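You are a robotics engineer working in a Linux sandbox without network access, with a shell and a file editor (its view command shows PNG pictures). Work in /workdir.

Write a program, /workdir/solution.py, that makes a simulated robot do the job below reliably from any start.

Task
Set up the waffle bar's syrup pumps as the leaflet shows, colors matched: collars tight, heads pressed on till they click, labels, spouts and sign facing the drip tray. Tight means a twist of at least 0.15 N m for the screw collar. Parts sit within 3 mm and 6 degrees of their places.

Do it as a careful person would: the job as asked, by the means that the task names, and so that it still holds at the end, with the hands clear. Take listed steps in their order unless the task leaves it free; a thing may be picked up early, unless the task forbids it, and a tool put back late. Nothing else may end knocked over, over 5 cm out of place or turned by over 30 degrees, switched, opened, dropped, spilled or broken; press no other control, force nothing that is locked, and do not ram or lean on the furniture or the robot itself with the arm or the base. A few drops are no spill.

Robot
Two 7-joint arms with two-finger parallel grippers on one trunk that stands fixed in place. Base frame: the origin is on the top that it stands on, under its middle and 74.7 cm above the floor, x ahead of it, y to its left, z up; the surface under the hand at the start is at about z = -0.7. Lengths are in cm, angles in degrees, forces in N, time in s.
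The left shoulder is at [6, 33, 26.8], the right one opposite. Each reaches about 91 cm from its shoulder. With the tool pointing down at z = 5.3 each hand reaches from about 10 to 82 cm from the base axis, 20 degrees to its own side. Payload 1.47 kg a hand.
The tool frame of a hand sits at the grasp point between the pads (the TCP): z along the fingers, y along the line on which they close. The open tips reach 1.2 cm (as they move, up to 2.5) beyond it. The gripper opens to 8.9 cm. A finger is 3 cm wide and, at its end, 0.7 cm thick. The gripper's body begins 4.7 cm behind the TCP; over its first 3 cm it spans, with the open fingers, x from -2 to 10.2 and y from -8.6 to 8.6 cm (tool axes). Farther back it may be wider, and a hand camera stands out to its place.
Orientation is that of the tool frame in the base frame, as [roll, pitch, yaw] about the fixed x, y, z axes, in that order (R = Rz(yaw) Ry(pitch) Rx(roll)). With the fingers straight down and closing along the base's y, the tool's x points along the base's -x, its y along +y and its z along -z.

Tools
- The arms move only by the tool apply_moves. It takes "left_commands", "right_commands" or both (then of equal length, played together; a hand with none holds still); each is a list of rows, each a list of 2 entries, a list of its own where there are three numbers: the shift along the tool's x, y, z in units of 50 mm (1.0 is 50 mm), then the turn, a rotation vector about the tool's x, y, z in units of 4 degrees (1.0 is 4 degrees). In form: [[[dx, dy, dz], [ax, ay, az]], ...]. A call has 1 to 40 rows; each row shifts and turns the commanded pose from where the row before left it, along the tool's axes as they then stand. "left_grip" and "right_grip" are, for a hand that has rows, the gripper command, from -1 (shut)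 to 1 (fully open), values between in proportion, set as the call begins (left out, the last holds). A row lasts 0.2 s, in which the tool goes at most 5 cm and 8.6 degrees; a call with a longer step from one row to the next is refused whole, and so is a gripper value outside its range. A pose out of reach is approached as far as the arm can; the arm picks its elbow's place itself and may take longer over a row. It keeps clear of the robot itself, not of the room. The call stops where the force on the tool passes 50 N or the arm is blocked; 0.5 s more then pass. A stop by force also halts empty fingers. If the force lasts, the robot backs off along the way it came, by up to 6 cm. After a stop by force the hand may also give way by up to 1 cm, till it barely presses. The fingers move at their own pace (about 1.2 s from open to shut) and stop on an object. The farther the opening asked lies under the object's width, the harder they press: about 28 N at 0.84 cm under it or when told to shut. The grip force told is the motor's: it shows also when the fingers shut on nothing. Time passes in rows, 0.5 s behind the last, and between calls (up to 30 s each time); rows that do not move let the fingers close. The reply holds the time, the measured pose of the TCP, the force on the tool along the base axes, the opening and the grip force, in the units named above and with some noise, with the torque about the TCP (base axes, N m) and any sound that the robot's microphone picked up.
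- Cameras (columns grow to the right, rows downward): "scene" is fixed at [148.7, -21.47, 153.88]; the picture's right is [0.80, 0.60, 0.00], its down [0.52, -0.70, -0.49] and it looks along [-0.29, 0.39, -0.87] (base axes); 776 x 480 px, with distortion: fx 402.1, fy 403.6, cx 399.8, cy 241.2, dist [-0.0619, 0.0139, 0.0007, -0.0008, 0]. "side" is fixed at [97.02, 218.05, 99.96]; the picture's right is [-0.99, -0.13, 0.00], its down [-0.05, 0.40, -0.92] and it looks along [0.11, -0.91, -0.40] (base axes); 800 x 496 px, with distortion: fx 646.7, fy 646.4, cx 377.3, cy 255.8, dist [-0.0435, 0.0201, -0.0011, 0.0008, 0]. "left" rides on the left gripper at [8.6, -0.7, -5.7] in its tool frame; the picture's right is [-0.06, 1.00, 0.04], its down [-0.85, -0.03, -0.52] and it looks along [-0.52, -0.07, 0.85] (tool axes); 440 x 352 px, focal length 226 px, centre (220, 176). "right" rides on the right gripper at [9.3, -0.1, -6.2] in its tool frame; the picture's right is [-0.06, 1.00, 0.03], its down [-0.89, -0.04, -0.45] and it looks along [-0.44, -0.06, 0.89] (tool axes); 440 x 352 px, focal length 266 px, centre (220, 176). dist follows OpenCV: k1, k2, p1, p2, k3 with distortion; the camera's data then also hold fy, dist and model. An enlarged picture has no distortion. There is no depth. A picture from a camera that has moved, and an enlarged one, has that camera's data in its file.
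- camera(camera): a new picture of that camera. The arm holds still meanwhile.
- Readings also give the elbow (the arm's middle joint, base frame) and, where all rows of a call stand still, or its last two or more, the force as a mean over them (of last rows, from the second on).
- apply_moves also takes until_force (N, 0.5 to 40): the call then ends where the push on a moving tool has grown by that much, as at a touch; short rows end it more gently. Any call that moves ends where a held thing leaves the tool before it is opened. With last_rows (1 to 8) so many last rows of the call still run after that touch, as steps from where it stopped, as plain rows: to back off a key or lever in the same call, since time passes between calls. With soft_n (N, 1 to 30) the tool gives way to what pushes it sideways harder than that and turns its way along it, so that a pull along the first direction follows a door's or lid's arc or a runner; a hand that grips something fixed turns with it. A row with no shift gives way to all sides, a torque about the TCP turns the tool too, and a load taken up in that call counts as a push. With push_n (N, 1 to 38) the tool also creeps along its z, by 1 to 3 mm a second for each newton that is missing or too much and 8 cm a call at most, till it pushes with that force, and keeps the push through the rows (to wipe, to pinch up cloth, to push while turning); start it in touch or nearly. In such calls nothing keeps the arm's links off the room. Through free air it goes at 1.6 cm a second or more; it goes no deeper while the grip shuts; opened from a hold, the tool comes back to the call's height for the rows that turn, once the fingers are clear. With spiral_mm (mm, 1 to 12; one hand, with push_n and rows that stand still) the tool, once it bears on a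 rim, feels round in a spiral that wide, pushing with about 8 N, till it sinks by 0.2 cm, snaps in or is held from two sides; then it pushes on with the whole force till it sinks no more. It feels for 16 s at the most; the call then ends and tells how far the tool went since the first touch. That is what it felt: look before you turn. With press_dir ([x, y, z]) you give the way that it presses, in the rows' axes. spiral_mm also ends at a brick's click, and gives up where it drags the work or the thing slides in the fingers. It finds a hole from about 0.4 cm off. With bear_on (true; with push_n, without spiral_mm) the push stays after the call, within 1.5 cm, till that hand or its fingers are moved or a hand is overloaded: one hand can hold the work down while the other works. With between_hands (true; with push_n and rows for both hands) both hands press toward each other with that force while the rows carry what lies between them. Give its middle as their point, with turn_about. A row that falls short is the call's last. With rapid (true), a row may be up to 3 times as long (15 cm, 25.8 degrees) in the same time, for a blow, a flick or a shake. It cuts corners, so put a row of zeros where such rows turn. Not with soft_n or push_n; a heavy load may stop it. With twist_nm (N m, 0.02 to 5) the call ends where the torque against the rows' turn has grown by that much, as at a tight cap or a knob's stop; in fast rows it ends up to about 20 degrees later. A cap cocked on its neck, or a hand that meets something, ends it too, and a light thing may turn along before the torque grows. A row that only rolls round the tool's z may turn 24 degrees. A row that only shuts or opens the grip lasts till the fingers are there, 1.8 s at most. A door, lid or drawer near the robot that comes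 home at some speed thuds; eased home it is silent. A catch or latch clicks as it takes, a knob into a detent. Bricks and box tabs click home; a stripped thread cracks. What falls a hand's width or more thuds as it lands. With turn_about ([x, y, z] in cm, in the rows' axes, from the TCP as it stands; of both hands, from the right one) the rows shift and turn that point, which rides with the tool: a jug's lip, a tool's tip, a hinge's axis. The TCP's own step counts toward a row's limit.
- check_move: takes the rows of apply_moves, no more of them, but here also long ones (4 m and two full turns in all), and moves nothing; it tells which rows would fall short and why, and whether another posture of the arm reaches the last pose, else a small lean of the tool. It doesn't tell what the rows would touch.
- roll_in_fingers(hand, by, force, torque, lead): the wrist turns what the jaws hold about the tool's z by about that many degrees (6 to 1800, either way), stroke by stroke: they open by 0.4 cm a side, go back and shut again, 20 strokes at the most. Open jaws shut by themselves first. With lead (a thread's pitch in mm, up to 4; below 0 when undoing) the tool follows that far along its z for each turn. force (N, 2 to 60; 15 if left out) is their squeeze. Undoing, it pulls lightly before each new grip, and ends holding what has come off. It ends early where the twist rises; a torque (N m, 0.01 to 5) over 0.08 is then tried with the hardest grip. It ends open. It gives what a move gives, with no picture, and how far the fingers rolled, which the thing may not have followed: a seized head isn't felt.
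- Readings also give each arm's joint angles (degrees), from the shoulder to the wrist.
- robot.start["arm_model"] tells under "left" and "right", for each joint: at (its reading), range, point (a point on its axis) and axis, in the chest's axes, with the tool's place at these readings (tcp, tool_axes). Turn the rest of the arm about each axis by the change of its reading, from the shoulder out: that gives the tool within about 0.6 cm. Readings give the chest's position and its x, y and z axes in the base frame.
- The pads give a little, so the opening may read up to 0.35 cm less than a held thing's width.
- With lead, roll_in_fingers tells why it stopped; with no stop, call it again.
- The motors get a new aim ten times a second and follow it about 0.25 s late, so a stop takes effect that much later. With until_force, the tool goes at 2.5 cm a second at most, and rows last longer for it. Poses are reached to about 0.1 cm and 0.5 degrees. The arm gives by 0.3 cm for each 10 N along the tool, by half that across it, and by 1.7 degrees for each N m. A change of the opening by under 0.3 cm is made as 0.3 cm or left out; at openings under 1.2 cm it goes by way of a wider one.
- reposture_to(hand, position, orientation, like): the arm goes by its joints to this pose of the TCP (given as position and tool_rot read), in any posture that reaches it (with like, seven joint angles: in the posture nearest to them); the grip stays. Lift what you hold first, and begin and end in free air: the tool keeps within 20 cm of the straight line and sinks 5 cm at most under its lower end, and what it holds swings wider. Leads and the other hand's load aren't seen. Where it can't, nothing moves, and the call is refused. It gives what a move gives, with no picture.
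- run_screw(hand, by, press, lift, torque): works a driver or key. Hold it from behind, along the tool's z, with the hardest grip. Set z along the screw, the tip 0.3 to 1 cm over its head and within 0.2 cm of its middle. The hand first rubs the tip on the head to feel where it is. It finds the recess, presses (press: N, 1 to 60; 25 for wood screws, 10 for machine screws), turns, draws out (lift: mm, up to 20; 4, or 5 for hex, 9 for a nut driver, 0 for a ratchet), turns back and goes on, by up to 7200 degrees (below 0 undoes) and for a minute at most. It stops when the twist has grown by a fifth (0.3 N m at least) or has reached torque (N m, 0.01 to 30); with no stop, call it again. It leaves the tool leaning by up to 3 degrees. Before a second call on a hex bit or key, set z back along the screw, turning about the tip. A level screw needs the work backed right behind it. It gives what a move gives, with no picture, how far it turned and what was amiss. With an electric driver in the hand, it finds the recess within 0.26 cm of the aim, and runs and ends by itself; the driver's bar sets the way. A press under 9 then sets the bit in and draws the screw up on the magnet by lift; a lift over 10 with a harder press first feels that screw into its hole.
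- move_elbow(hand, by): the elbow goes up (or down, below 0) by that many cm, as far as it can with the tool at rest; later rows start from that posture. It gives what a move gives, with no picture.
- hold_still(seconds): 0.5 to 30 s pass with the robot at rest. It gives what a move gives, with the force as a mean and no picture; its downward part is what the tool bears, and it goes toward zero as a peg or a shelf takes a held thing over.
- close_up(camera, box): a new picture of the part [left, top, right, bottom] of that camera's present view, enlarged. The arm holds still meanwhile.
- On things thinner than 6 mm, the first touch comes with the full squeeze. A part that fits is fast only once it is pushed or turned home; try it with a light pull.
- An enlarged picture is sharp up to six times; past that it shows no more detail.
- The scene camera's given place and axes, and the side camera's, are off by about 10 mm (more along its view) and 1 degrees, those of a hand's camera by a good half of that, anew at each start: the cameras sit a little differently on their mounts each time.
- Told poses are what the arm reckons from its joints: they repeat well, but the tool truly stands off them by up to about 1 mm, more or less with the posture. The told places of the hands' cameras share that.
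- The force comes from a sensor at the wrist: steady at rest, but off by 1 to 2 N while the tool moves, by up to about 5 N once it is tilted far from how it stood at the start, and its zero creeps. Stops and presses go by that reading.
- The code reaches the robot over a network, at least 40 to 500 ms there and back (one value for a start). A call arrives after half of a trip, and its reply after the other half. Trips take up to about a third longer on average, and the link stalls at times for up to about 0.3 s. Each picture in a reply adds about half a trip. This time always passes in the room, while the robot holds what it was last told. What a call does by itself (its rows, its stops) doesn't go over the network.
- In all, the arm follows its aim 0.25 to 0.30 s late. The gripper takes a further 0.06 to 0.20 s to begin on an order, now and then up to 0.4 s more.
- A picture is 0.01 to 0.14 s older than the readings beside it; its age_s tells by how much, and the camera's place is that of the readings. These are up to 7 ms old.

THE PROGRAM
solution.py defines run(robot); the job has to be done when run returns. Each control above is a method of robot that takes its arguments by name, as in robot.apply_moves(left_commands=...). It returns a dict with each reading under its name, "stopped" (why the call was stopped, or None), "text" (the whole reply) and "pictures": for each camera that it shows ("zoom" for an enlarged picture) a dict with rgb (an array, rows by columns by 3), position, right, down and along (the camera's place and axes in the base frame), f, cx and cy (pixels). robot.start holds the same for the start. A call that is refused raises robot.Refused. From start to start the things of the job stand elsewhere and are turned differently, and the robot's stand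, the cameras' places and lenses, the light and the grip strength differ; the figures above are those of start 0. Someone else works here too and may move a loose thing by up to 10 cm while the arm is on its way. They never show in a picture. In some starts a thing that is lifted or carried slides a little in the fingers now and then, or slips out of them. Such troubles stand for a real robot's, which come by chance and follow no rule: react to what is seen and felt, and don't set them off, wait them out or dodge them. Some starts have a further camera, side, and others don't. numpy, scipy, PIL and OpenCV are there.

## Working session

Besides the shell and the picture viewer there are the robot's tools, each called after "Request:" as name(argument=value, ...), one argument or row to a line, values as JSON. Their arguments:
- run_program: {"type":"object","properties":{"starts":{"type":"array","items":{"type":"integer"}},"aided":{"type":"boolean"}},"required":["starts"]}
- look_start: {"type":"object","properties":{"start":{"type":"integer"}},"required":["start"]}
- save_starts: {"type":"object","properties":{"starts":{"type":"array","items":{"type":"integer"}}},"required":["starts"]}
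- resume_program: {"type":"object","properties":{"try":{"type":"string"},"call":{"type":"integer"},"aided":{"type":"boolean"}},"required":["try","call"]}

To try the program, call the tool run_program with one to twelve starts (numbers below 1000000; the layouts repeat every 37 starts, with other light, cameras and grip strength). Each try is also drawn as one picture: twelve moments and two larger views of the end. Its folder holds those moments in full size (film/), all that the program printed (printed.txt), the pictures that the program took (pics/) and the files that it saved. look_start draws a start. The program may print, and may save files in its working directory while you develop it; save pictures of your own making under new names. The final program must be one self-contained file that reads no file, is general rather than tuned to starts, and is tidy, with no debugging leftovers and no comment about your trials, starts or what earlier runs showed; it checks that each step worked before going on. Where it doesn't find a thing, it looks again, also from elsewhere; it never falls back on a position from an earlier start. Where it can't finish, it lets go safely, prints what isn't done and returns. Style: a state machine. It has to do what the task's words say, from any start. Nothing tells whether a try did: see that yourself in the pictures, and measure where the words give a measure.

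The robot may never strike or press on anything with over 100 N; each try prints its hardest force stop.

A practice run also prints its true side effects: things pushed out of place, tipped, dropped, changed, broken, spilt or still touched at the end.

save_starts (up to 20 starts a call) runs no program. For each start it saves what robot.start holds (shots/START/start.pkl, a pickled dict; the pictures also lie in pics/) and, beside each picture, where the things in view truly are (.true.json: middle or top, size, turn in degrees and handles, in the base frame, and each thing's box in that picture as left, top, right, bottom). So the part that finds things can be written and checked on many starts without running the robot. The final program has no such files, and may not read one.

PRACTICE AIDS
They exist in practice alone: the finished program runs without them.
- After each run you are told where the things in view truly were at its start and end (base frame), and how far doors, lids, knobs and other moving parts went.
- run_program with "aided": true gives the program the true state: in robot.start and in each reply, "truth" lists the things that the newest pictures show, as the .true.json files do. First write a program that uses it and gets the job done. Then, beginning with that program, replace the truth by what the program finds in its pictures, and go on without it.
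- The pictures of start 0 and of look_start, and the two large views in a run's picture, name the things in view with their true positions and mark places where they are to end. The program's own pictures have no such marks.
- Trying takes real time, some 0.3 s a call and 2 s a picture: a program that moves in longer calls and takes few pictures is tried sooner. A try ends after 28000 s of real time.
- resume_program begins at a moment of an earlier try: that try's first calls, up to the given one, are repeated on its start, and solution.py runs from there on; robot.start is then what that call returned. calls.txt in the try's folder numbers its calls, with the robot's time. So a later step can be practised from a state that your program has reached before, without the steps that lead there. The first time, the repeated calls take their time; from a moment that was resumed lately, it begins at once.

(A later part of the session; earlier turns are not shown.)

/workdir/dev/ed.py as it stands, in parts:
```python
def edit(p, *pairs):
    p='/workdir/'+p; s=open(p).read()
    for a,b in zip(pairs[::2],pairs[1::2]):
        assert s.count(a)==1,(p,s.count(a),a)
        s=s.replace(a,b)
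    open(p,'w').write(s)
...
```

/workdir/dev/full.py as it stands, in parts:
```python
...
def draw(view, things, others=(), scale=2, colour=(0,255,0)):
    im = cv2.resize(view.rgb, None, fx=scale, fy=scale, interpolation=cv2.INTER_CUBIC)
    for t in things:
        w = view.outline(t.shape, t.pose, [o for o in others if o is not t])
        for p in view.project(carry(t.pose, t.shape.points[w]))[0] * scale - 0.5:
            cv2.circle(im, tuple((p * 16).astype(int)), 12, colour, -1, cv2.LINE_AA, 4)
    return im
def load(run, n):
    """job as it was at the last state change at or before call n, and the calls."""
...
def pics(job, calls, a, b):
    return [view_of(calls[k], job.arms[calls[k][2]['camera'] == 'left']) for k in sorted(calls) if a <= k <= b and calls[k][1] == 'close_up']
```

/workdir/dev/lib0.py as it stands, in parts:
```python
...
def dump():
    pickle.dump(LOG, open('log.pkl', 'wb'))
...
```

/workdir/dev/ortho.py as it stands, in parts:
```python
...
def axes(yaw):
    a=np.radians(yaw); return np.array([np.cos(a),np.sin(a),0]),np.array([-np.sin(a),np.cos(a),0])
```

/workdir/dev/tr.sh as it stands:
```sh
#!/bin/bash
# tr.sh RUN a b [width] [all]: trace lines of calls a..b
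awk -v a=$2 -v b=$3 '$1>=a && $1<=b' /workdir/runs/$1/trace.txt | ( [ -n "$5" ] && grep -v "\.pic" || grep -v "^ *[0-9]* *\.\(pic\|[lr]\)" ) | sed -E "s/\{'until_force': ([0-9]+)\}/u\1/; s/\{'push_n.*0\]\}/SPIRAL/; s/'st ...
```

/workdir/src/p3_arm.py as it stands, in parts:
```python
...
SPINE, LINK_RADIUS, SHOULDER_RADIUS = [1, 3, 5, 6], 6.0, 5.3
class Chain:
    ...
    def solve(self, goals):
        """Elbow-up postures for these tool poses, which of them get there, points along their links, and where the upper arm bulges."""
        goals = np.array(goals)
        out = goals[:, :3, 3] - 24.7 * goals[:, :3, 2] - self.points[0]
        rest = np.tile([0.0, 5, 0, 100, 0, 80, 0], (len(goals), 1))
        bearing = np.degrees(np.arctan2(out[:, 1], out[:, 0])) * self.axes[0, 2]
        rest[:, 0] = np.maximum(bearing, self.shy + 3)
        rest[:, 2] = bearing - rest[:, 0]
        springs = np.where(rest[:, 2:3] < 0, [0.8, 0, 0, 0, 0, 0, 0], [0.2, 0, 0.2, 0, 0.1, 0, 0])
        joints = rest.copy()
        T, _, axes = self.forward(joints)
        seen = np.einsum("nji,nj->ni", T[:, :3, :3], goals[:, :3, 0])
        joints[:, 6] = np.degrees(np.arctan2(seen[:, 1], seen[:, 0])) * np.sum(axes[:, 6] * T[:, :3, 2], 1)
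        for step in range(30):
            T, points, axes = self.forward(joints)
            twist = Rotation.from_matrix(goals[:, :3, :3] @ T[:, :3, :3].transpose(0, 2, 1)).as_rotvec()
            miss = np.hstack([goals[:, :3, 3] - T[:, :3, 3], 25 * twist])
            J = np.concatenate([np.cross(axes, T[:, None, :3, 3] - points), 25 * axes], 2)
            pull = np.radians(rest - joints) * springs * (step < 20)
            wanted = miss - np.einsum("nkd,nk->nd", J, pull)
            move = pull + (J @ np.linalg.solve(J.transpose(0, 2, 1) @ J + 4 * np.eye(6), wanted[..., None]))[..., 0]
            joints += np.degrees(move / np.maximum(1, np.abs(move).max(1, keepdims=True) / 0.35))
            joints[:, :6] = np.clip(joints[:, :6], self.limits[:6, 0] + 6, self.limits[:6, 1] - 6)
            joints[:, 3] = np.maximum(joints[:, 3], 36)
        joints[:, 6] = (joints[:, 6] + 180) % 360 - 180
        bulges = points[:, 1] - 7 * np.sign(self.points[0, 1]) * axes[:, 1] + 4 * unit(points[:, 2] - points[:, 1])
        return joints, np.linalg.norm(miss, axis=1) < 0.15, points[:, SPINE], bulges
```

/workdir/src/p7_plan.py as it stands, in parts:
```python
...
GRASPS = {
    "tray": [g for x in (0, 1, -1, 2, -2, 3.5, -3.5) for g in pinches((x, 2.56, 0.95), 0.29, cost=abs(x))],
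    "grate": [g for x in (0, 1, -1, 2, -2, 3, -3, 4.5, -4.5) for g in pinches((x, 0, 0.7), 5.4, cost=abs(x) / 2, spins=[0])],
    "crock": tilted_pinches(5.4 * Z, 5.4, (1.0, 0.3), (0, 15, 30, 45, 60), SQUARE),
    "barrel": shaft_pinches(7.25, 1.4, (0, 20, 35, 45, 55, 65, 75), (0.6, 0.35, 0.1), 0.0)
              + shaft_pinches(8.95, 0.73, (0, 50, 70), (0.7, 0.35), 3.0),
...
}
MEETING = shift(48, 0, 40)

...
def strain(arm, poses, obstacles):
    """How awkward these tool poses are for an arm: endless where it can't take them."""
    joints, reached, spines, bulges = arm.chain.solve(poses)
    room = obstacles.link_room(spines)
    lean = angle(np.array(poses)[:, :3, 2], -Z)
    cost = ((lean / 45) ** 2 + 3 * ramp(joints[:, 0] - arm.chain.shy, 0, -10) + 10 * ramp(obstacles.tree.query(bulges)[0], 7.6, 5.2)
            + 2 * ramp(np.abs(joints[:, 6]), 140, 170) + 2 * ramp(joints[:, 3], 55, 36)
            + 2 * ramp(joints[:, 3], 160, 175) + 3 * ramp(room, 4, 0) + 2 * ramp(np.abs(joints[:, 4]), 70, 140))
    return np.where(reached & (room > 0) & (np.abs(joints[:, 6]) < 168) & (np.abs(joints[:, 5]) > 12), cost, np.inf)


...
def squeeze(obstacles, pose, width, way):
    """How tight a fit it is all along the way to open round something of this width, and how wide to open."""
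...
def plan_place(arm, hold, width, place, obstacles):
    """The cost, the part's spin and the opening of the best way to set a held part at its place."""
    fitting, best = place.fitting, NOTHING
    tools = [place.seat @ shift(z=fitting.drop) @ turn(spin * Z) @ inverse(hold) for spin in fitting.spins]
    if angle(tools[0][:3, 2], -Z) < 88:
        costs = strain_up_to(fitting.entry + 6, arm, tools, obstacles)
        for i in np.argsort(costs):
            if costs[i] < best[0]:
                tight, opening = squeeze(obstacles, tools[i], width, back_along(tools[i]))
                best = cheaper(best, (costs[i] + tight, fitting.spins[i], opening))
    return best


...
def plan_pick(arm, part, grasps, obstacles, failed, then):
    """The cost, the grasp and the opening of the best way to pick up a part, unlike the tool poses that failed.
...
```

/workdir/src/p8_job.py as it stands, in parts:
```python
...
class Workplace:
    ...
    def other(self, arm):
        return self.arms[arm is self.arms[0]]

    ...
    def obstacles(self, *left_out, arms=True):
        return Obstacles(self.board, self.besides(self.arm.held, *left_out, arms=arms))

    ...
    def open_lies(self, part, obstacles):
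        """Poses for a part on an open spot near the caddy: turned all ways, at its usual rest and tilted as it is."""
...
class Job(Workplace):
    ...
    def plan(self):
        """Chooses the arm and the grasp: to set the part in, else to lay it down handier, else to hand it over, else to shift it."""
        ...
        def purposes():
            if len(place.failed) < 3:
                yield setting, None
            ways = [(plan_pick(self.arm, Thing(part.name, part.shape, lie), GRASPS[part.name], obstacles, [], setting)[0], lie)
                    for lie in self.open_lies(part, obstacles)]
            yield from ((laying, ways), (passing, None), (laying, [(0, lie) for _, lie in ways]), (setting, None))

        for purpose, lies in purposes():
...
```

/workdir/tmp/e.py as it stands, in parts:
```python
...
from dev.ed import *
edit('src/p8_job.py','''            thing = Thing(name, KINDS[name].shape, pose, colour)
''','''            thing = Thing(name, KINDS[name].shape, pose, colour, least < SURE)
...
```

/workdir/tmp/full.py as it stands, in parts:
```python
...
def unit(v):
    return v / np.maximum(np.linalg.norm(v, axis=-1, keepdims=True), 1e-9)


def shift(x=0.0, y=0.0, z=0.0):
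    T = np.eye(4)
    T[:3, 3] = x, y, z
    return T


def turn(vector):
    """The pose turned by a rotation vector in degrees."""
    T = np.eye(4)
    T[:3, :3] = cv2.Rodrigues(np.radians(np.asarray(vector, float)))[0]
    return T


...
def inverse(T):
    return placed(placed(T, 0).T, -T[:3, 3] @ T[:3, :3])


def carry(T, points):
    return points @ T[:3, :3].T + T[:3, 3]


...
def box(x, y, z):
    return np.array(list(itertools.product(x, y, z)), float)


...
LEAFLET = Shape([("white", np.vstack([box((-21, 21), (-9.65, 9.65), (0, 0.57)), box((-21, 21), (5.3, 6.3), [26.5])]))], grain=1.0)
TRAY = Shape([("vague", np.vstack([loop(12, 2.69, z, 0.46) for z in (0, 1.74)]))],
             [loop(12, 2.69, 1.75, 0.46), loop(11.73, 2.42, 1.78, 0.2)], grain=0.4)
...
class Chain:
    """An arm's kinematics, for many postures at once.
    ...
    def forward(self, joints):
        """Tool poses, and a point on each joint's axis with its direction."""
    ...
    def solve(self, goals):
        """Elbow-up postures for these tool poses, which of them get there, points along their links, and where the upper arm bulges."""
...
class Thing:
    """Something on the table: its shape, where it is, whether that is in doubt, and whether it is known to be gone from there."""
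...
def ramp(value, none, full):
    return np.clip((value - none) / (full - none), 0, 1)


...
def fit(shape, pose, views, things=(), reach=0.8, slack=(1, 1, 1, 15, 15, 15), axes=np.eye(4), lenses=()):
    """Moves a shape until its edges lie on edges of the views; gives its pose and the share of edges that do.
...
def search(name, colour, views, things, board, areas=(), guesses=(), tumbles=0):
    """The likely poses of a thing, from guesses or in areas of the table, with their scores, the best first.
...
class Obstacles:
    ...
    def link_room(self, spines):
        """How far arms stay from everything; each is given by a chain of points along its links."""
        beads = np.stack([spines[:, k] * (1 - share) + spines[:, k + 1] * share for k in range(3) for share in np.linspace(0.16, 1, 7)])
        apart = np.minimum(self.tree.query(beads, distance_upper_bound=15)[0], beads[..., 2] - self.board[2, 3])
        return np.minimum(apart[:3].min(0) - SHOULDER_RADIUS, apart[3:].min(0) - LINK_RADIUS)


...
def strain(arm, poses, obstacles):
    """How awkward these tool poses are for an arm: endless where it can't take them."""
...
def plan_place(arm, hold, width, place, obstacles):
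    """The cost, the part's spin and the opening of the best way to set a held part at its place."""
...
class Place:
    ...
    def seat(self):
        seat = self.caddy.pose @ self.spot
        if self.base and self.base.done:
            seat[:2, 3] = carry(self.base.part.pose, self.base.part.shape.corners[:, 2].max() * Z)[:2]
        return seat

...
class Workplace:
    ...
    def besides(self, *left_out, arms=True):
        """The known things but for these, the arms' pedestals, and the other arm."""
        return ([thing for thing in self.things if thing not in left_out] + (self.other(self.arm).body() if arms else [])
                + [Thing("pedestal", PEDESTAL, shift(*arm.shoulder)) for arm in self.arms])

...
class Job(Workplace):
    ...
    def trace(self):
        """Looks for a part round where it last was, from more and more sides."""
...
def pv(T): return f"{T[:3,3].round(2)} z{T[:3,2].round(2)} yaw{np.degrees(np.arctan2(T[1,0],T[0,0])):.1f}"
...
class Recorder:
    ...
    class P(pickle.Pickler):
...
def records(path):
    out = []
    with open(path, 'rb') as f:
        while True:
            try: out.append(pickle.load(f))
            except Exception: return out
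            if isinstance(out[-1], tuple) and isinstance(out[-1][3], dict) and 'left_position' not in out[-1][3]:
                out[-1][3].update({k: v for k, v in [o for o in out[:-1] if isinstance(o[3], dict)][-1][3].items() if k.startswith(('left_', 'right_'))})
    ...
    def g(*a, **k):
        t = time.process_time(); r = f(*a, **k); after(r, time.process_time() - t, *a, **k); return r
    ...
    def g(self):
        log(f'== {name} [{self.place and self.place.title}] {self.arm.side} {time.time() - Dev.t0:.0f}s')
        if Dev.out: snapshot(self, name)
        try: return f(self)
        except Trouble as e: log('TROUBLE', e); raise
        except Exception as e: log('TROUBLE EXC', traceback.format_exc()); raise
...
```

```bash
cd /workdir && cat > dev/t_bulge.py <<'E'
"""collect postures (before, after, leant) and the leaflet pose of past runs -> tmp/post.pkl"""
from dev.full import *
import dev.full as F, re
D={}
for f in sorted(glob.glob('runs/02[6-9]_*')+glob.glob('runs/03*_*'))[int(sys.argv[1])::2]:
    r=f.split('/')[1]
    l=[l for l in open(f+'/trace.txt') if 'search leaflet' in l][-1]
    m=re.search(r'\[([^\]]*)\] \[([^\]]*)\] z\[[^\]]*\] yaw([-\d.]+)',l); pose=shift(*np.array(m[2].split(),float))@turn(float(m[3])*Z)
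    rows=[]; last=None; tr=[]
    with open(f+'/calls.pkl','rb') as h:
        while True:
            try: n,name,kw,rep=pickle.load(h)
            except Exception: break
            if not isinstance(rep,dict): continue
            if name=='start': model=(rep['arm_model'],rep['chest position'],rep['chest axes'])
            for t in rep.get('truth') or []:
                if 'leaflet' in t['name']: tr.append((n,t['centre'],t['yaw']))
            if name in('close_up','check_move'): continue
            now={s:rep[s+'_joint angles'] for s in('left','right')}
            if last:
                side=kw.get('hand') or ('left' if 'left_commands' in kw else 'right')
                rows.append((n,name,side,last[side],now[side],[k for k in rep if 'leant' in k]))
            last=now
    D[r]=(pose,model,rows,tr)
pickle.dump(D,open(f'tmp/post{sys.argv[1]}.pkl','wb'))
E
export OMP_NUM_THREADS=1; (python -m dev.t_bulge 0 &); python -m dev.t_bulge 1; sleep 15
cat > dev/t_x.py <<'E'
from dev.full import *
D={**pickle.load(open('tmp/post0.pkl','rb')),**pickle.load(open('tmp/post1.pkl','rb'))}
for r,(pose,model,rows,tr) in sorted(D.items()):
    tree=cKDTree(carry(pose,LEAFLET.skin)); best=(99,)
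    moved=[(n,np.round(np.subtract(c,tr[0][1]),1)[:2]) for n,c,y in tr if np.linalg.norm(np.subtract(c,tr[0][1]))>.15][:1]
    for side in('left','right'):
        ch=Chain(model[0][side],*model[1:]); R=[x for x in rows if x[2]==side]
        if not R: continue
        J=np.concatenate([np.linspace(x[3],x[4],6) for x in R]); T,P,A=ch.forward(J); o=np.sign(ch.points[0,1])
        b=tree.query(P[:,1]-7*o*A[:,1]+4*unit(P[:,2]-P[:,1]))[0].reshape(-1,6)
        for x,bb in zip(R,b):
            if x[5]: print('   LEAN',r,x[0],x[1][:5],x[5][0][4:22],x[5][0][-5:],bb[[0,2,3,5]].round(1),np.round(x[3][:4]),np.round(x[4][:4]))
            else: best=min(best,(round(bb.min(),1),x[0],side,np.round(x[4][:4]).tolist()))
    if best[0]<7 or moved: print(r,best,moved)
E
python -m dev.t_x
```

```text
026_start150 (np.float64(6.3), 284, 'left', [-36.0, 29.0, -1.0, 90.0]) [(610, array([0.6, 0.3]))]
026_start165 (np.float64(6.3), 117, 'right', [-44.0, -34.0, -2.0, 161.0]) []
   LEAN 026_start166 1 repos left upper arm lea o 4 N [19.  14.8 12.2  7.9] [ 72. -34. -58. 126.] [-39. -17.  -1. 123.]
   LEAN 026_start167 31 repos left upper arm lea o 5 N [7.6 8.8 9.2 9.5] [-16. -41.  -1. 141.] [33. 20.  5. 88.]
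026_start167 (np.float64(7.3), 65, 'left', [-22.0, -38.0, -0.0, 139.0]) [(180, array([-1.4,  0.2]))]
026_start175 (np.float64(7.3), 333, 'left', [-45.0, -29.0, -1.0, 158.0]) [(367, array([0.4, 0.2]))]
026_start176 (np.float64(6.7), 42, 'right', [-14.0, 39.0, 2.0, 72.0]) []
027_start196 (np.float64(6.6), 54, 'right', [7.0, 30.0, -4.0, 86.0]) []
027_start200 (np.float64(6.3), 249, 'left', [10.0, 46.0, -9.0, 64.0]) []
027_start204 (np.float64(6.8), 103, 'left', [12.0, 46.0, 0.0, 64.0]) []
027_start205 (np.float64(6.2), 152, 'left', [16.0, 35.0, -3.0, 76.0]) []
027_start209 (np.float64(4.9), 285, 'left', [12.0, 47.0, -54.0, 100.0]) [(413, array([ 2. , -2.8]))]
   LEAN 027_start210 94 repos left upper arm lea  32 N [7.3 7.1 7.  7. ] [12. 28.  4. 92.] [26. 57.  2. 37.]
   LEAN 027_start210 96 apply left upper arm lea  20 N [7. 7. 7. 7.] [26. 57.  2. 37.] [26. 56.  2. 38.]
   LEAN 027_start210 97 repos left upper arm lea  18 N [7.  7.2 7.3 7.5] [26. 56.  2. 38.] [28. 52. -1. 55.]
   LEAN 027_start210 102 apply left upper arm lea  17 N [7.4 7.3 7.3 7.2] [28. 54. -1. 60.] [28. 58. -1. 62.]
   LEAN 027_start210 103 apply left upper arm lea  22 N [7.2 7.2 7.2 7.2] [28. 58. -1. 62.] [28. 58. -1. 62.]
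   LEAN 027_start210 105 apply left upper arm lea  16 N [7.2 7.3 7.3 7.4] [28. 58. -1. 62.] [28. 55. -1. 61.]
027_start210 (np.float64(4.5), 434, 'left', [-2.0, 51.0, -45.0, 64.0]) [(230, array([0.2, 0. ]))]
028_start239 (np.float64(4.9), 42, 'right', [9.0, 53.0, -39.0, 58.0]) []
028_start241 (np.float64(6.9), 115, 'left', [13.0, 41.0, 1.0, 71.0]) []
028_start246 (np.float64(5.0), 225, 'left', [16.0, 48.0, -37.0, 87.0]) []
028_start253 (np.float64(5.7), 56, 'right', [-1.0, 33.0, 1.0, 104.0]) []
028_start255 (np.float64(5.8), 42, 'right', [-0.0, 38.0, -7.0, 76.0]) []
028_start257 (np.float64(6.7), 44, 'right', [-11.0, 43.0, 3.0, 67.0]) []
028_start258 (np.float64(6.8), 561, 'left', [-10.0, 49.0, 1.0, 58.0]) []
029_start260 (np.float64(6.0), 535, 'left', [-4.0, 47.0, -8.0, 61.0]) []
029_start261 (np.float64(5.4), 463, 'left', [-1.0, 51.0, -9.0, 54.0]) [(134, array([-0.2,  0. ]))]
   LEAN 029_start262 622 repos left upper arm lea  14 N [8.4 7.2 6.5 5.4] [ 15.  12.  -7. 122.] [ 10.  54. -13.  51.]
   LEAN 029_start262 624 apply left upper arm lea o 8 N [5.4 5.4 5.4 5.3] [ 10.  54. -13.  51.] [ 10.  54. -13.  51.]
   LEAN 029_start262 625 apply left upper arm lea o 9 N [5.3 5.3 5.3 5.3] [ 10.  54. -13.  51.] [ 10.  54. -13.  50.]
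   LEAN 029_start262 626 repos left upper arm lea o 9 N [5.3 6.1 6.5 7.3] [ 10.  54. -13.  50.] [14. 27. -0. 95.]
029_start262 (np.float64(6.1), 442, 'left', [10.0, 41.0, -28.0, 98.0]) []
029_start263 (np.float64(6.9), 565, 'left', [2.0, 52.0, 1.0, 73.0]) []
029_start269 (np.float64(5.2), 590, 'left', [17.0, 50.0, -7.0, 77.0]) []
029_start278 (np.float64(6.6), 47, 'left', [14.0, 48.0, 4.0, 60.0]) []
030_start307 (np.float64(6.6), 54, 'right', [14.0, 37.0, 0.0, 73.0]) []
030_start311 (np.float64(6.2), 284, 'left', [8.0, 45.0, -7.0, 66.0]) []
030_start314 (np.float64(6.4), 135, 'left', [21.0, 37.0, 5.0, 72.0]) []
030_start316 (np.float64(4.4), 275, 'left', [14.0, 56.0, 6.0, 68.0]) [(118, array([0.4, 0. ]))]
030_start319 (np.float64(6.7), 150, 'right', [5.0, 51.0, 2.0, 48.0]) []
030_start321 (np.float64(5.2), 288, 'left', [-1.0, 40.0, -30.0, 100.0]) []
030_start323 (np.float64(6.7), 570, 'left', [8.0, 48.0, -1.0, 60.0]) []
031_start324 (np.float64(5.9), 215, 'right', [-30.0, 33.0, -44.0, 113.0]) []
   LEAN 031_start330 37 repos left upper arm lea  10 N [9.7 8.3 7.8 7.2] [26. 24.  1. 96.] [-36. -17.  -3. 123.]
031_start330 (np.float64(6.3), 734, 'left', [2.0, 47.0, -2.0, 61.0]) [(38, array([ 0.6, -0.3]))]
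031_start334 (np.float64(6.5), 672, 'left', [-6.0, 37.0, -1.0, 110.0]) []
   LEAN 031_start335 509 repos left upper arm lea  10 N [6.2 7.2 7.7 8.7] [11. 54. -2. 41.] [18. 28. -1. 89.]
031_start335 (np.float64(6.2), 506, 'left', [11.0, 54.0, -2.0, 41.0]) [(235, array([-0.2,  0. ]))]
031_start337 (np.float64(6.9), 353, 'left', [-0.0, 50.0, 4.0, 79.0]) []
031_start338 (np.float64(6.9), 295, 'right', [0.0, 53.0, 4.0, 49.0]) []
031_start340 (np.float64(6.4), 324, 'right', [-4.0, 40.0, 10.0, 100.0]) []
031_start343 (np.float64(5.1), 672, 'left', [16.0, 49.0, -6.0, 78.0]) [(730, array([0.3, 0. ]))]
031_start352 (np.float64(6.7), 92, 'left', [12.0, 48.0, 3.0, 59.0]) []
032_start372 (np.float64(6.5), 335, 'left', [3.0, 38.0, -1.0, 97.0]) []
032_start373 (np.float64(6.7), 453, 'left', [7.0, 28.0, -12.0, 120.0]) []
032_start387 (np.float64(6.3), 62, 'right', [9.0, 31.0, -7.0, 110.0]) []
032_start388 (np.float64(6.0), 352, 'left', [8.0, 29.0, 48.0, 105.0]) []
   LEAN 032_start390 270 apply left upper arm lea  14 N [5.3 5.  4.9 4.6] [19. 49.  4. 81.] [16. 56.  4. 67.]
   LEAN 032_start390 271 apply left upper arm lea  15 N [4.6 4.7 4.8 4.9] [16. 56.  4. 67.] [15. 50.  5. 66.]
032_start390 (np.float64(4.9), 272, 'left', [15.0, 50.0, 5.0, 66.0]) []
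032_start394 (np.float64(5.0), 291, 'left', [15.0, 47.0, -39.0, 82.0]) []
032_start404 (np.float64(6.7), 525, 'left', [6.0, 40.0, -6.0, 92.0]) []
```

```bash
cd /workdir && cat > dev/t_x.py <<'E'
from dev.full import *
D={**pickle.load(open('tmp/post0.pkl','rb')),**pickle.load(open('tmp/post1.pkl','rb'))}
edge=box(np.linspace(-21,21,85),(5.3,6.3),[26.5])
data=[]
for r,(pose,model,rows,tr) in sorted(D.items()):
    E=carry(pose,edge)
    moved=min([n for n,c,y in tr if np.linalg.norm(np.subtract(c,tr[0][1]))>.35]+[9999])
    if r in('030_start316','027_start209','026_start166','026_start167','031_start330'): continue
    for side in('left','right'):
        ch=Chain(model[0][side],*model[1:]); R=[x for x in rows if x[2]==side and x[0]<moved]
        if not R: continue
        J=np.array([x[4] for x in R]); T,P,A=ch.forward(J); o=np.sign(ch.points[0,1])
        u=A[:,2]*np.sign(np.sum(A[:,2]*(P[:,3]-P[:,1]),1))[:,None]; v=-o*A[:,1]; w=np.cross(u,v)*-o*-1
        for k,x in enumerate(R):
            L=(E-P[k,1])@np.array([u[k],v[k],w[k]]).T
            lean=bool(x[5]) and k+1<len(R) and bool(R[k+1][5])
            nxt=(not x[5]) and k+1<len(R) and bool(R[k+1][5])
            data.append((r,x[0],side,J[k],L,lean,nxt,bool(x[5])))
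pickle.dump(data,open('tmp/link.pkl','wb'))
print(ch.points.round(1),ch.axes.round(2))
def seg(L,a,b):
    a,b=np.array(a,float),np.array(b,float); t=np.clip((L-a)@(b-a)/((b-a)@(b-a)),0,1); return np.linalg.norm(L-a-t[:,None]*(b-a),axis=1)
seen=set(); out=[]
for r,n,side,J,L,lean,nxt,any_ in data:
    d=seg(L,(0,8,0),(18,0,0)); k=d.argmin(); out.append((d[k],r,n,side,J[:4].round(),L[k].round(1),'LEAN' if lean else 'next' if nxt else 'was' if any_ else ''))
for e in sorted(out,key=lambda e:e[0]):
    if (e[1],e[6]) not in seen and (e[0]<6.6 or e[6]): seen.add((e[1],e[6])); print(round(e[0],1),*e[1:])
E
OMP_NUM_THREADS=1 python -m dev.t_x
```

```text
[[  6.  -33.   26.8]
 [  6.  -33.   26.8]
 [  2.6 -35.3  55.8]
 [  6.5 -31.9  56.5]
 [ 33.1  -9.2  52.9]
 [ 33.1  -9.2  52.9]
 [ 38.9  -4.3  43.2]] [[ 0.    0.    1.  ]
 [-0.56  0.83  0.  ]
 [-0.12 -0.08  0.99]
 [-0.65  0.76 -0.02]
 [ 0.72  0.61 -0.32]
 [-0.65  0.76  0.  ]
 [ 0.    0.   -1.  ]]
3.4 026_start150 501 left [-51.  -4.  -1. 136.] [-0.5 11.2  0.9] 
3.7 026_start165 18 right [-37. -17.  -2. 123.] [-1.1 11.5 -0.5] 
3.8 026_start175 333 left [-45. -29.  -1. 158.] [-1.6 10.5  2.4] 
3.9 027_start210 434 left [ -2.  51. -45.  64.] [4.7 6.1 3.9] 
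4.2 032_start390 270 left [16. 56.  4. 67.] [4.9 8.1 3.7] LEAN
4.2 032_start394 571 left [  2.   0. -24. 137.] [-0.3  9.4  3.9] 
4.5 026_start158 667 left [-39. -17.  -1. 123.] [-1.1 11.7  2.2] 
4.5 032_start390 272 left [15. 50.  5. 66.] [4.3 8.2 4.1] 
4.5 032_start390 271 left [15. 50.  5. 66.] [4.3 8.2 4.1] was
4.6 031_start343 544 left [  4.   2. -13. 130.] [-0.1 10.1  4.1] 
4.6 026_start149 37 left [-38. -17.  -2. 122.] [-1.5 12.1  1.5] 
4.7 030_start321 288 left [ -1.  40. -30. 100.] [3.9 5.9 4.7] 
4.7 028_start246 225 left [ 16.  48. -37.  87.] [4.3 8.2 4.3] 
4.8 029_start261 465 left [-1. 52. -9. 54.] [4.9 7.5 4.5] 
4.8 032_start390 269 left [19. 49.  4. 81.] [4.7 7.7 4.5] next
4.9 026_start151 1 left [-38. -17.  -1. 123.] [-0.4 12.8  0.6] 
4.9 027_start210 94 left [26. 57.  2. 37.] [7.3 3.4 4.8] LEAN
4.9 029_start269 427 left [  6.  19. -24. 131.] [1.3 9.9 4.4] 
5.0 026_start182 367 left [-30.   2.   2. 130.] [-0.3 13.   0.2] 
5.1 032_start388 352 left [  8.  29.  48. 105.] [ 2.2 10.8  3.8] 
5.1 031_start335 506 left [11. 54. -2. 41.] [6.4 6.  5.1] 
5.1 026_start176 138 right [-38.  -1.  -6. 127.] [-0.1 11.2  4. ] 
5.1 031_start335 508 left [11. 54. -2. 41.] [6.4 6.  5.1] next
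5.2 030_start307 2 right [ -3.  -1. -10.  99.] [-0.7 11.   4.1] 
5.2 029_start262 625 left [ 10.  54. -13.  50.] [5.  9.8 3.7] LEAN
5.3 028_start239 42 right [  9.  53. -39.  58.] [4.3 9.3 4.4] 
5.4 027_start210 105 left [28. 55. -1. 61.] [7.2 3.2 5.1] was
5.4 027_start210 101 left [28. 54. -1. 60.] [7.2 3.1 5.2] next
5.4 032_start387 206 right [  3.  14. -27. 132.] [0.4 9.7 5.1] 
5.5 029_start278 428 left [ -3.  -2. -16. 130.] [-0.6 13.4  0.8] 
5.5 028_start241 514 left [ -1.  -2. -12. 128.] [-0.6 13.3  1.2] 
5.5 029_start260 537 left [-4. 47. -8. 61.] [3.6 9.6 4.6] 
5.5 032_start372 231 left [ -9.  14. -20. 135.] [1.  8.4 5.5] 
5.6 027_start205 152 left [16. 35. -3. 76.] [3.3 8.1 5.4] 
5.6 027_start204 339 left [  0.   9. -28. 132.] [-0.4 13.3  1.6] 
5.6 031_start334 673 left [ -6.  37.  -1. 110.] [2.6 9.8 5. ] 
5.6 031_start324 181 right [-33.  -2. -12. 129.] [-0.3 11.2  4.6] 
5.7 030_start323 570 left [ 8. 48. -1. 60.] [6.  4.7 5.7] 
5.7 028_start253 56 right [ -1.  33.   1. 104.] [3.3 8.2 5.5] 
5.8 031_start337 364 left [-20.  -3.   4. 136.] [-0.9 10.1  5.3] 
5.8 029_start262 443 left [ 10.  41. -28.  98.] [4.  9.8 4.7] 
5.8 028_start255 42 right [-0. 38. -7. 76.] [3.4 6.9 5.8] 
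5.8 030_start314 41 left [ 12. -82. -55. 171.] [-5.2 10.3  0.9] 
5.9 031_start352 571 left [  6.   3. -43. 131.] [-0.6 13.1  2.8] 
5.9 030_start311 311 left [ 3. 35.  4. 92.] [ 2.5 11.7  3.9] 
5.9 032_start373 453 left [  7.  28. -12. 120.] [ 2.6 10.2  5. ] 
5.9 027_start200 224 left [  4.  31. -20. 117.] [ 2.2 11.7  4.2] 
6.0 027_start196 554 right [  3.  -4.  -4. 103.] [-1.  10.5  5.3] 
6.0 028_start254 299 left [-21.  -8.  15. 167.] [-0.6 13.4  2.6] 
6.1 032_start404 485 left [ -0.  29. -26. 119.] [ 2.2 11.6  4.4] 
6.2 031_start333 299 left [-11.  -2. -16. 135.] [-0.7 13.9  1.5] 
6.2 029_start259 310 left [-12. -63. -36. 173.] [-1.4 14.  -0.1] 
6.2 026_start162 106 left [-39. -17.  -1. 122.] [-1.4 12.4  4.2] 
6.3 029_start263 565 left [ 2. 52.  1. 73.] [6.4 7.4 5.9] 
6.3 027_start201 281 right [-34.  -6. -14. 133.] [-0.9 11.8  5. ] 
6.4 029_start264 160 right [ -7. -11. -11. 136.] [-1.5 13.2  3.3] 
6.4 030_start312 201 right [-33.  -7. -12. 136.] [-1.1 11.7  5.1] 
6.4 031_start338 212 right [ -8.  -6. -11. 141.] [-1.3 13.3  3.4] 
6.4 030_start319 186 right [-14. -29. -12. 160.] [-3.  11.2  4.7] 
6.5 028_start258 561 left [-10.  49.   1.  58.] [6.  6.7 6.4] 
6.5 031_start340 180 right [ -9.   6. -16.  90.] [ 0.2 10.7  6. ] 
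6.6 027_start208 177 right [-13. -24. -24. 149.] [-2.6 11.3  5.1] 
6.6 029_start262 626 left [14. 27. -0. 95.] [3.1 9.4 6.1] was
7.1 029_start262 620 left [ 15.  12.  -7. 122.] [1.4 9.2 6.9] next
8.1 031_start335 509 left [18. 28. -1. 89.] [3.8 5.  8. ] was
```

```bash
cd /workdir && cat > tmp/e1.py <<'E'
from dev.ed import *
edit('src/p3_arm.py',
"""        bulges = points[:, 1] - 7 * np.sign(self.points[0, 1]) * axes[:, 1] + 4 * unit(points[:, 2] - points[:, 1])
""","""        housings = points[:, 1] - 6.8 * np.sign(self.points[0, 1]) * axes[:, 1]
        bulges = [housings + along * unit(points[:, 2] - points[:, 1]) for along in (4, 6, 8)]
""")
edit('src/p7_plan.py',
"""    room = obstacles.link_room(spines)
""","""    room, brush = obstacles.link_room(spines), ramp(obstacles.tree.query(bulges)[0].min(0), SHOULDER_RADIUS + 2.2, SHOULDER_RADIUS - 0.8)
""",
"10 * ramp(obstacles.tree.query(bulges)[0], 7.6, 5.2)","40 * brush ** 2",
"""            if costs[i] < best[0]:
                tight, opening = squeeze(obstacles, tools[i], width, back""","""            if costs[i] < min(best[0], MOST_STRAIN):
                tight, opening = squeeze(obstacles, tools[i], width, back""",
"MEETING = shift(48, 0, 40)","MEETING, MOST_STRAIN = shift(48, 0, 40), 20.0")
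edit('src/p8_job.py',
"""            ways = [(plan_pick(self.arm, Thing(part.name, part.shape, lie), GRASPS[part.name], obstacles, [], setting)[0], lie)
                    for lie in self.open_lies(part, obstacles)]
            yield from ((laying, ways), (passing, None), (laying, [(0, lie) for _, lie in ways]), (setting, None))
""","""            spare = [Thing(part.name, part.shape, lie) for lie in self.open_lies(part, obstacles)]
            for setter in (self.arm, self.other(self.arm)):
                yield laying, [(plan_pick(setter, each, GRASPS[part.name], obstacles, [], setting)[0], each.pose) for each in spare]
            yield from ((passing, None), (laying, [(0, each.pose) for each in spare]), (setting, None))
""")
E
PYTHONPATH=. python tmp/e1.py
cat > dev/t_replan.py <<'E'
"""python -m dev.t_replan 'glob': redo every recorded plan state; show those that are dear or not a direct setting"""
from dev.full import *
import dev.full as F
for f in sorted(glob.glob('runs/'+sys.argv[1])):
    r=f.split('/')[1]; C=records(f+'/calls.pkl'); S=records(f+'/states.pkl'); rec=F.records; out=[]
    for s in S:
        if s['name']!='plan': continue
        F.records=lambda p: C if 'calls' in p else [s]
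        job,calls,st=load(r,s['n']); F.records=rec
        job.use=lambda arm: setattr(job,'arm',arm); was=job.arm.side; costs=[]; pp=F.plan_pick
        def spy_(*a): x=pp(*a); costs.append((x[0],a[-1].__name__)); return x
        F.plan_pick=spy_; t=time.process_time(); nxt=job.plan(); F.plan_pick=pp; t=time.process_time()-t
        if len(costs)>1 or costs[-1][0]>11: out.append(f"   {s['n']} {job.place.title} {was}->{job.arm.side} {costs[-1][1]} cost {costs[-1][0]:.1f} plans {len(costs)} {t:.0f}s")
    print(r,*out,sep='\n',flush=True)
E
export OMP_NUM_THREADS=1; (python -m dev.t_replan '032_start3[78]*' > tmp/a.txt 2>&1 &); python -m dev.t_replan '032_start[34][90]*'; python -m dev.t_replan '029_start26[129]'; sleep 10; cat tmp/a.txt
```

```text
032_start390
   250 blue pump's barrel left->left setting cost 14.2 plans 1 2s
032_start391
032_start394
   286 orange pump's barrel left->left setting cost 21.8 plans 1 2s
   354 red pump's barrel left->left setting cost 17.0 plans 1 1s
032_start396
032_start404
   254 blue pump's barrel left->left laying cost 20.9 plans 19 24s
029_start261
   257 orange pump's crock left->left laying cost 12.6 plans 19 4s
   348 orange pump's crock right->right laying cost 14.5 plans 19 6s
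   365 orange pump's crock right->right laying cost 14.7 plans 19 5s
   382 orange pump's crock right->right laying cost 14.5 plans 17 5s
029_start262
   278 blue pump's barrel left->right setting cost 12.1 plans 2 4s
029_start269
   583 red pump's head left->left setting cost 18.1 plans 1 0s
032_start372
032_start373
   235 orange pump's barrel left->right setting cost 10.4 plans 2 5s
   578 blue pump's head left->left laying cost -1.5 plans 41 3s
   603 blue pump's head left->left passing cost 7.6 plans 39 6s
032_start376
032_start378
032_start383
   235 orange pump's barrel left->left laying cost 12.4 plans 19 26s
032_start387
   112 tray right->right setting cost inf plans 44 6s
   300 blue pump's barrel left->left laying cost 9.0 plans 19 14s
032_start388
   261 blue pump's barrel left->right setting cost 11.9 plans 2 1s
```

```bash
cd /workdir && dev/tr.sh 032_start387 52 135 200 all | grep -v "plan_pick\|repos\|\.pic" | cut -c1-190 | head -90
```

```text
 55 search tray [0.91, 0.55, 0.43, 0.42] [63.39 -31.12 -0.02] z[0. -0. 1.] yaw-98.3 1.9s
 55 refine tray [63.43 -31.13 -0.1 ] z[0. -0. 1.] yaw-98.5 
 55 misfit [27.69 0.7 0. 3.11]
 55 == plan [tray] right 628s
 55 == pick [tray] right 628s
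 56 .r apply 1 {'right_grip': 0.12} [66.85, -30.49, 17.13] [-176.6, -11.6, -3.1] F [0.0, 0.1, -0.2] w 5.0 
 58 .r apply 13 u10 [60.89, -30.76, 7.15] [179.9, 0.1, 81.5] F [-0.3, 0.6, -0.6] w 5.0 
 59 fit pick 1 share 0.74 [-0.02 -0.12 0. ] 0.2
 59 fit pick 3 share 0.61 [-0.04 -0. 0.08] 0.3
 59 refine tray [63.42 -31.13 -0.1 ] z[-0. -0. 1.] yaw-98.4 
 60 .r apply 1 {'right_grip': -0.44} [60.9, -30.74, 7.17] [179.8, 0.1, 81.5] F [-0.3, 0.5, -0.3] w 2.49 
 61 .r apply 1 [60.9, -30.74, 7.18] [179.8, 0.1, 81.5] F [0.0, 0.5, -0.4] w 2.49 
 62 .r apply 14 u5 [60.86, -30.71, 3.11] [179.8, 0.1, 81.5] F [0.1, 0.3, -0.5] w 2.49 
 63 .r apply 1 {'right_grip': -1.0} [60.85, -30.72, 3.11] [179.8, 0.1, 81.5] F [-0.1, 0.2, -0.4] w 0.0 
 63 TROUBLE the fingers did not get the part
 63 == recover [tray] right 647s
 64 .r apply 1 {'right_grip': -0.44} [60.85, -30.72, 3.1] [179.8, 0.1, 81.5] F [0.0, 0.5, -0.3] w 2.49 
 65 .r apply 5 [60.87, -30.77, 8.12] [179.8, 0.1, 81.5] F [0.1, 0.3, -0.3] w 2.49 
 65 == choose [tray] right 650s
 65 == locate [tray] right 650s
 65 == trace [tray] right 650s
 66 .r apply 3 [60.82, -30.71, 13.8] [179.8, 0.1, 81.5] F [0.1, 0.3, -0.5] w 2.49 
 67 .r apply 1 {'right_grip': 1.0} [60.86, -30.75, 13.77] [179.8, 0.1, 81.6] F [0.3, 0.2, -0.3] w 8.87 
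 73 search tray [1.02, 0.71, 0.68, 0.56] [54.92 -30.98 -0.13] z[0.01 0. 1. ] yaw81.3 1.8s
 73 == choose [tray] right 668s
 73 == locate [tray] right 668s
 79 search tray [1.13, 0.72, 0.63, 0.59] [54.93 -30.99 -0.06] z[0.01 -0. 1. ] yaw-98.5 1.8s
 79 refine tray [54.95 -30.99 -0.1 ] z[0. -0. 1.] yaw-98.5 
 79 misfit [24.41 0.7 0. 3.08]
 79 == plan [tray] right 684s
 79 == pick [tray] right 685s
 80 .r apply 1 {'right_grip': 0.12} [62.28, -30.47, 16.2] [-177.4, 0.2, -3.1] F [-0.1, 0.2, -0.4] w 5.0 
 82 .r apply 13 u10 [57.45, -31.38, 7.16] [-179.8, 0.0, 81.6] F [0.0, 0.0, -0.4] w 5.0 
 83 fit pick 1 share 0.77 [-0.12 -0.22 0.01] 0.2
 83 fit pick 3 share 0.64 [-0.01 -0. 0.04] 0.7
 83 refine tray [54.93 -30.99 -0.1 ] z[0. -0. 1.] yaw-98.5 
 84 .r apply 1 {'right_grip': -0.44} [57.48, -31.36, 7.2] [-179.9, 0.0, 81.6] F [0.1, 0.0, -0.5] w 2.49 
 85 .r apply 1 [57.48, -31.36, 7.2] [-179.9, 0.0, 81.6] F [0.1, 0.0, -0.4] w 2.49 
 86 .r apply 14 u5 [57.46, -31.36, 3.17] [-179.9, 0.0, 81.5] F [0.1, 0.1, -0.1] w 2.49 
 87 .r apply 1 {'right_grip': -1.0} [57.44, -31.33, 3.17] [-179.9, 0.0, 81.6] F [0.1, 0.1, -0.5] w 0.29 
 88 fit __init__ 1 share 0.79 [0.01 -0. 0.07] 0.6
 89 .r apply 7 u20 [57.51, -31.42, 6.64] [-179.9, 0.0, 81.6] F [0.0, 0.0, -1.8] w 0.29 
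 89 == carry_over [tray] right 709s
 90 .r apply 4 [57.45, -31.34, 14.63] [-179.9, 0.0, 81.6] F [0.2, 0.4, -1.7] w 0.29 
 92 .r apply 18 u10 [52.09, -7.42, 5.99] [-179.9, -0.2, 84.7] F [0.0, 0.2, -1.6] w 0.29 
 94 hold 0.87 0.89 vs grasp [-0.03 0. -0.01] [0. 0. 0.] 
 95 .r apply 3 u5 [52.08, -7.43, 5.24] [-179.9, -0.2, 84.7] F [0.1, 0.5, -1.3] w 0.29 
 95 == insert [tray] right 726s
 96 !r apply 16 u4 [52.1, -7.46, 3.87] [-179.9, -0.1, 84.7] F [0.0, 0.5, -0.1] w 0.29 {'TOUCH'}
 96 above 0.0
 97 .r apply 1 {'right_grip': -0.44} [52.07, -7.36, 3.85] [-179.9, -0.1, 84.7] F [-0.1, 0.4, -0.7] w 2.49 
 98 .r apply 6 [52.08, -7.4, 8.9] [-179.9, -0.1, 84.7] F [-0.1, 0.0, -0.7] w 2.49 
 98 == check [tray] right 734s
 99 .r apply 3 [52.0, -7.39, 13.73] [-179.9, -0.1, 84.7] F [0.2, 0.3, -0.6] w 2.49 
 100 .r apply 1 {'right_grip': 1.0} [52.02, -7.41, 13.77] [-179.9, -0.1, 84.7] F [0.2, 0.3, -0.7] w 8.87 
 106 caddy 2 share 0.75 [-0.03 0.01] 0.0 stray 0.04 
 106 search tray [1.08] [49.53 -7.22 0.59] z[0.1 -0.01 0.99] yaw-95.4 0.1s
 106 refine tray [49.5 -7.21 0.56] z[0.11 -0.02 0.99] yaw-95.5 
 106 misfit [0.08 0.42 6.48 0.07]
 106 TROUBLE the part does not sit right
 106 == recover [tray] right 746s
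 106 == choose [tray] right 746s
 106 == locate [tray] right 746s
 112 search tray [1.19, 0.64, 0.46, 0.45] [48.77 -7.06 -0.18] z[0.3 -0.04 0.95] yaw84.2 1.9s
 112 refine tray [48.39 -7.39 -0.4 ] z[0.44 -0.05 0.9 ] yaw84.5 
 112 misfit [0.78 2.46 26.3 0.04]
 112 == plan [tray] right 763s
 112 == nudge [tray] right 772s
 113 .r apply 1 {'right_grip': -1.0} [41.38, -1.09, 15.19] [-177.9, 12.4, 136.7] F [0.2, -0.1, -0.2] w 0.0 
 115 .r apply 16 u10 [47.71, -8.93, 6.0] [-179.9, 0.0, 0.2] F [0.1, 0.2, -0.2] w 0.0 
 116 !r apply 27 u3 [47.73, -8.92, 4.91] [180.0, 0.0, 0.2] F [-0.1, 0.1, 0.3] w 0.0 {'TOUCH'}
 117 .r apply 14 u10 [49.66, -5.41, 4.91] [-179.9, 0.0, 0.2] F [0.4, 0.3, -0.4] w 0.0 
 118 .r apply 5 [49.6, -5.43, 8.93] [-179.9, -0.1, 0.2] F [-0.1, 0.2, -0.5] w 0.0 
 118 == choose [tray] right 801s
 118 == locate [tray] right 801s
 119 .r apply 3 [49.58, -5.43, 13.71] [-179.9, 0.0, 0.2] F [0.1, 0.0, -0.4] w 0.0 
 120 .r apply 1 {'right_grip': 1.0} [49.65, -5.38, 13.71] [-179.9, 0.0, 0.2] F [0.2, 0.4, -0.5] w 8.87 
 126 search tray [1.27, 0.98, 0.86, 0.66] [49.63 -7.12 0.68] z[0. -0. 1.] yaw-95.2 1.7s
 126 refine tray [49.63 -7.12 0.68] z[0. -0. 1.] yaw-95.2 
 126 misfit [0.14 0.08 0. 0.15]
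 126 == choose [tray] right 819s
 126 == locate [grate] right 819s
 132 search grate [1.08, 0.8, 0.72, 0.43] [62.15 -2.36 0.07] z[0.02 -0. 1. ] yaw84.6 2.9s
 132 refine grate [62.14 -2.35 -0.1 ] z[0. -0. 1.] yaw84.7 
 132 misfit [13.48 1.9 0. 0.06]
 132 == plan [grate] right 837s
 132 == pick [grate] right 838s
 133 .r apply 1 {'right_grip': 0.71} [65.28, -0.53, 17.29] [-176.7, -12.0, 16.8] F [0.2, 0.0, -0.5] w 7.6 
 135 .r apply 13 u10 [62.14, -2.32, 6.71] [179.9, -0.1, 84.9] F [0.2, 0.0, -0.3] w 7.6 
```

```bash
cd /workdir && cat > dev/t_x.py <<'E'
from dev.full import *
for r,n in (('032_start390',250),('032_start394',286),('032_start394',354),('029_start269',583)):
    import dev.full as F
    C=records(f'runs/{r}/calls.pkl'); S=[s for s in records(f'runs/{r}/states.pkl') if s['n']==n and s['name']=='plan']; rec=F.records
    F.records=lambda p: C if 'calls' in p else S
    job,calls,st=load(r,n); F.records=rec
    job.use=lambda arm: setattr(job,'arm',arm); job.plan(); arm,part,g=job.arm,job.place.part,job.grasp; ob=job.obstacles(part,arms=False)
    c,spin,o=plan_place(arm,inverse(g.pose),g.width,job.place,ob); tool=job.place.seat@turn(spin*Z)@g.pose
    for name,t in (('pick',part.pose@g.pose),('set',tool),('back',tool@shift(z=-5)),('up',shift(z=10)@tool)):
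        J,_,_,b=arm.chain.solve([t]); print(r,n,name,pv(t),J[0].round(),ob.tree.query(b)[0].ravel().round(1),strain(arm,[t],ob).round(1))
E
OMP_NUM_THREADS=1 python -m dev.t_x
```

```text
032_start390 250 pick [27.57 32.57  3.66] z[ 0.01  0.5  -0.87] yaw5.8 [ 23. -14.  -1. 171. -42.  44.  66.] [ 9.9 11.3 12.8] [2.1]
032_start390 250 set [38.87  1.56 13.19] z[-0.63 -0.73 -0.26] yaw49.3 [ 18.  31.  -3. 113.  62.  93.  31.] [6.5 7.  7.9] [7.]
032_start390 250 back [42.02  5.22 14.48] z[-0.63 -0.73 -0.26] yaw49.3 [ 18.  33. -10. 107.  60. 100.  31.] [6.4 6.8 7.7] [8.4]
032_start390 250 up [38.87  1.56 23.19] z[-0.63 -0.73 -0.26] yaw49.3 [ 18.  19.  -4. 113.  62.  99.  41.] [7.3 8.1 9.2] [2.9]
032_start394 286 pick [60.95 41.31  3.9 ] z[ 0.09 -0.25 -0.96] yaw41.7 [ 18.  36. -35. 107.  49.  50.  -4.] [6.  6.3 7.2] [9.7]
032_start394 286 set [41.42 -7.91 13.28] z[-0.26 -0.93 -0.26] yaw-105.5 [  20.   25.    7.  123.   89.   69. -147.] [7.  7.5 8.5] [7.3]
032_start394 286 back [42.71 -3.25 14.57] z[-0.26 -0.93 -0.26] yaw-105.5 [  18.   23.    2.  125.   85.   75. -146.] [7.  7.7 8.8] [5.4]
032_start394 286 up [41.42 -7.91 23.28] z[-0.26 -0.93 -0.26] yaw-105.5 [  22.   12.    4.  125.   87.   71. -135.] [ 8.1  9.  10.2] [3.3]
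032_start394 354 pick [47.97 47.73  2.92] z[ 0.1  -0.44 -0.89] yaw66.5 [ 18.  32. -50. 124.  59.  63.  -3.] [6.3 6.7 7.7] [6.7]
032_start394 354 set [41.21  9.63 13.28] z[-0.01 -0.97 -0.26] yaw-90.5 [  18.   12.  -16.  144.   87.   79. -155.] [7.7 8.6 9.9] [4.3]
032_start394 354 back [41.26 14.46 14.58] z[-0.01 -0.97 -0.26] yaw-90.5 [  18.   11.  -25.  144.   79.   84. -154.] [ 7.8  8.7 10. ] [4.]
032_start394 354 up [41.21  9.63 23.28] z[-0.01 -0.97 -0.26] yaw-90.5 [  18.   -6.  -16.  145.   80.   76. -139.] [ 8.8 10.1 11.5] [3.1]
029_start269 583 pick [69.72 19.89  3.45] z[ 0.09 -0.33 -0.94] yaw104.5 [ 18.  45. -14.  87.  40.  47.  85.] [5.6 5.6 6.3] [15.9]
029_start269 583 set [40.76 11.16 16.6 ] z[ 0.34  0.03 -0.94] yaw-175.1 [  36.  -15.    1.  149.  -24.   33. -120.] [11.4 12.7 14.2] [0.2]
029_start269 583 back [39.06 11.01 21.3 ] z[ 0.34  0.03 -0.94] yaw-175.1 [  38.  -23.    1.  147.  -20.   43. -123.] [12.  13.5 15.1] [0.2]
029_start269 583 up [40.76 11.16 26.6 ] z[ 0.34  0.03 -0.94] yaw-175.1 [  37.  -24.    1.  139.  -17.   51. -128.] [11.9 13.5 15. ] [0.2]
```

```bash
cd /workdir && cat > dev/t_x.py <<'E'
from dev.full import *
job,calls,st=load('032_start387',107); V=pics(job,calls,99,126); part=job.place.part
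seat=shift(49.63,-7.12,0.68)@turn(-95.2*Z); ims=[]
for v in V:
    if v.focus>0: ims.append(draw(v,[Thing('tray',TRAY,seat)],scale=1))
print([v.n for v in V], V[0].rgb.shape)
ims=[ims[k] for k in (0,2,4,5,6,7)]
cv2.imwrite('tmp/m.png',cv2.cvtColor(np.vstack([np.hstack(ims[:3]),np.hstack(ims[3:])]),cv2.COLOR_RGB2BGR))
for vs in (V[0:4:2],V[4:7],V[7:]):
    for sl in ((1,1,1,15,15,15),(1,1,1,.01,.01,15)):
        p,s=fit(TRAY,seat,vs,job.besides(part),.4,sl); print(pv(p),round(s,2))
print(pv(job.place.seat))
E
OMP_NUM_THREADS=1 python -m dev.t_x
```

```text
[102, 103, 105, 106, 108, 110, 112, 122, 124, 126] (352, 440, 3)
[49.5  -7.21  0.56] z[ 0.11 -0.02  0.99] yaw-95.4 0.71
[49.53 -7.22  0.59] z[ 0. -0.  1.] yaw-95.2 0.64
[49.49 -7.21  0.57] z[ 0.01 -0.01  1.  ] yaw-95.5 0.6
[49.48 -7.21  0.55] z[ 0. -0.  1.] yaw-95.2 0.58
[49.62 -7.13  0.68] z[ 0.01 -0.    1.  ] yaw-95.2 0.69
[49.63 -7.12  0.68] z[ 0. -0.  1.] yaw-95.2 0.69
[49.52 -7.19  0.6 ] z[-0. -0.  1.] yaw84.6
```

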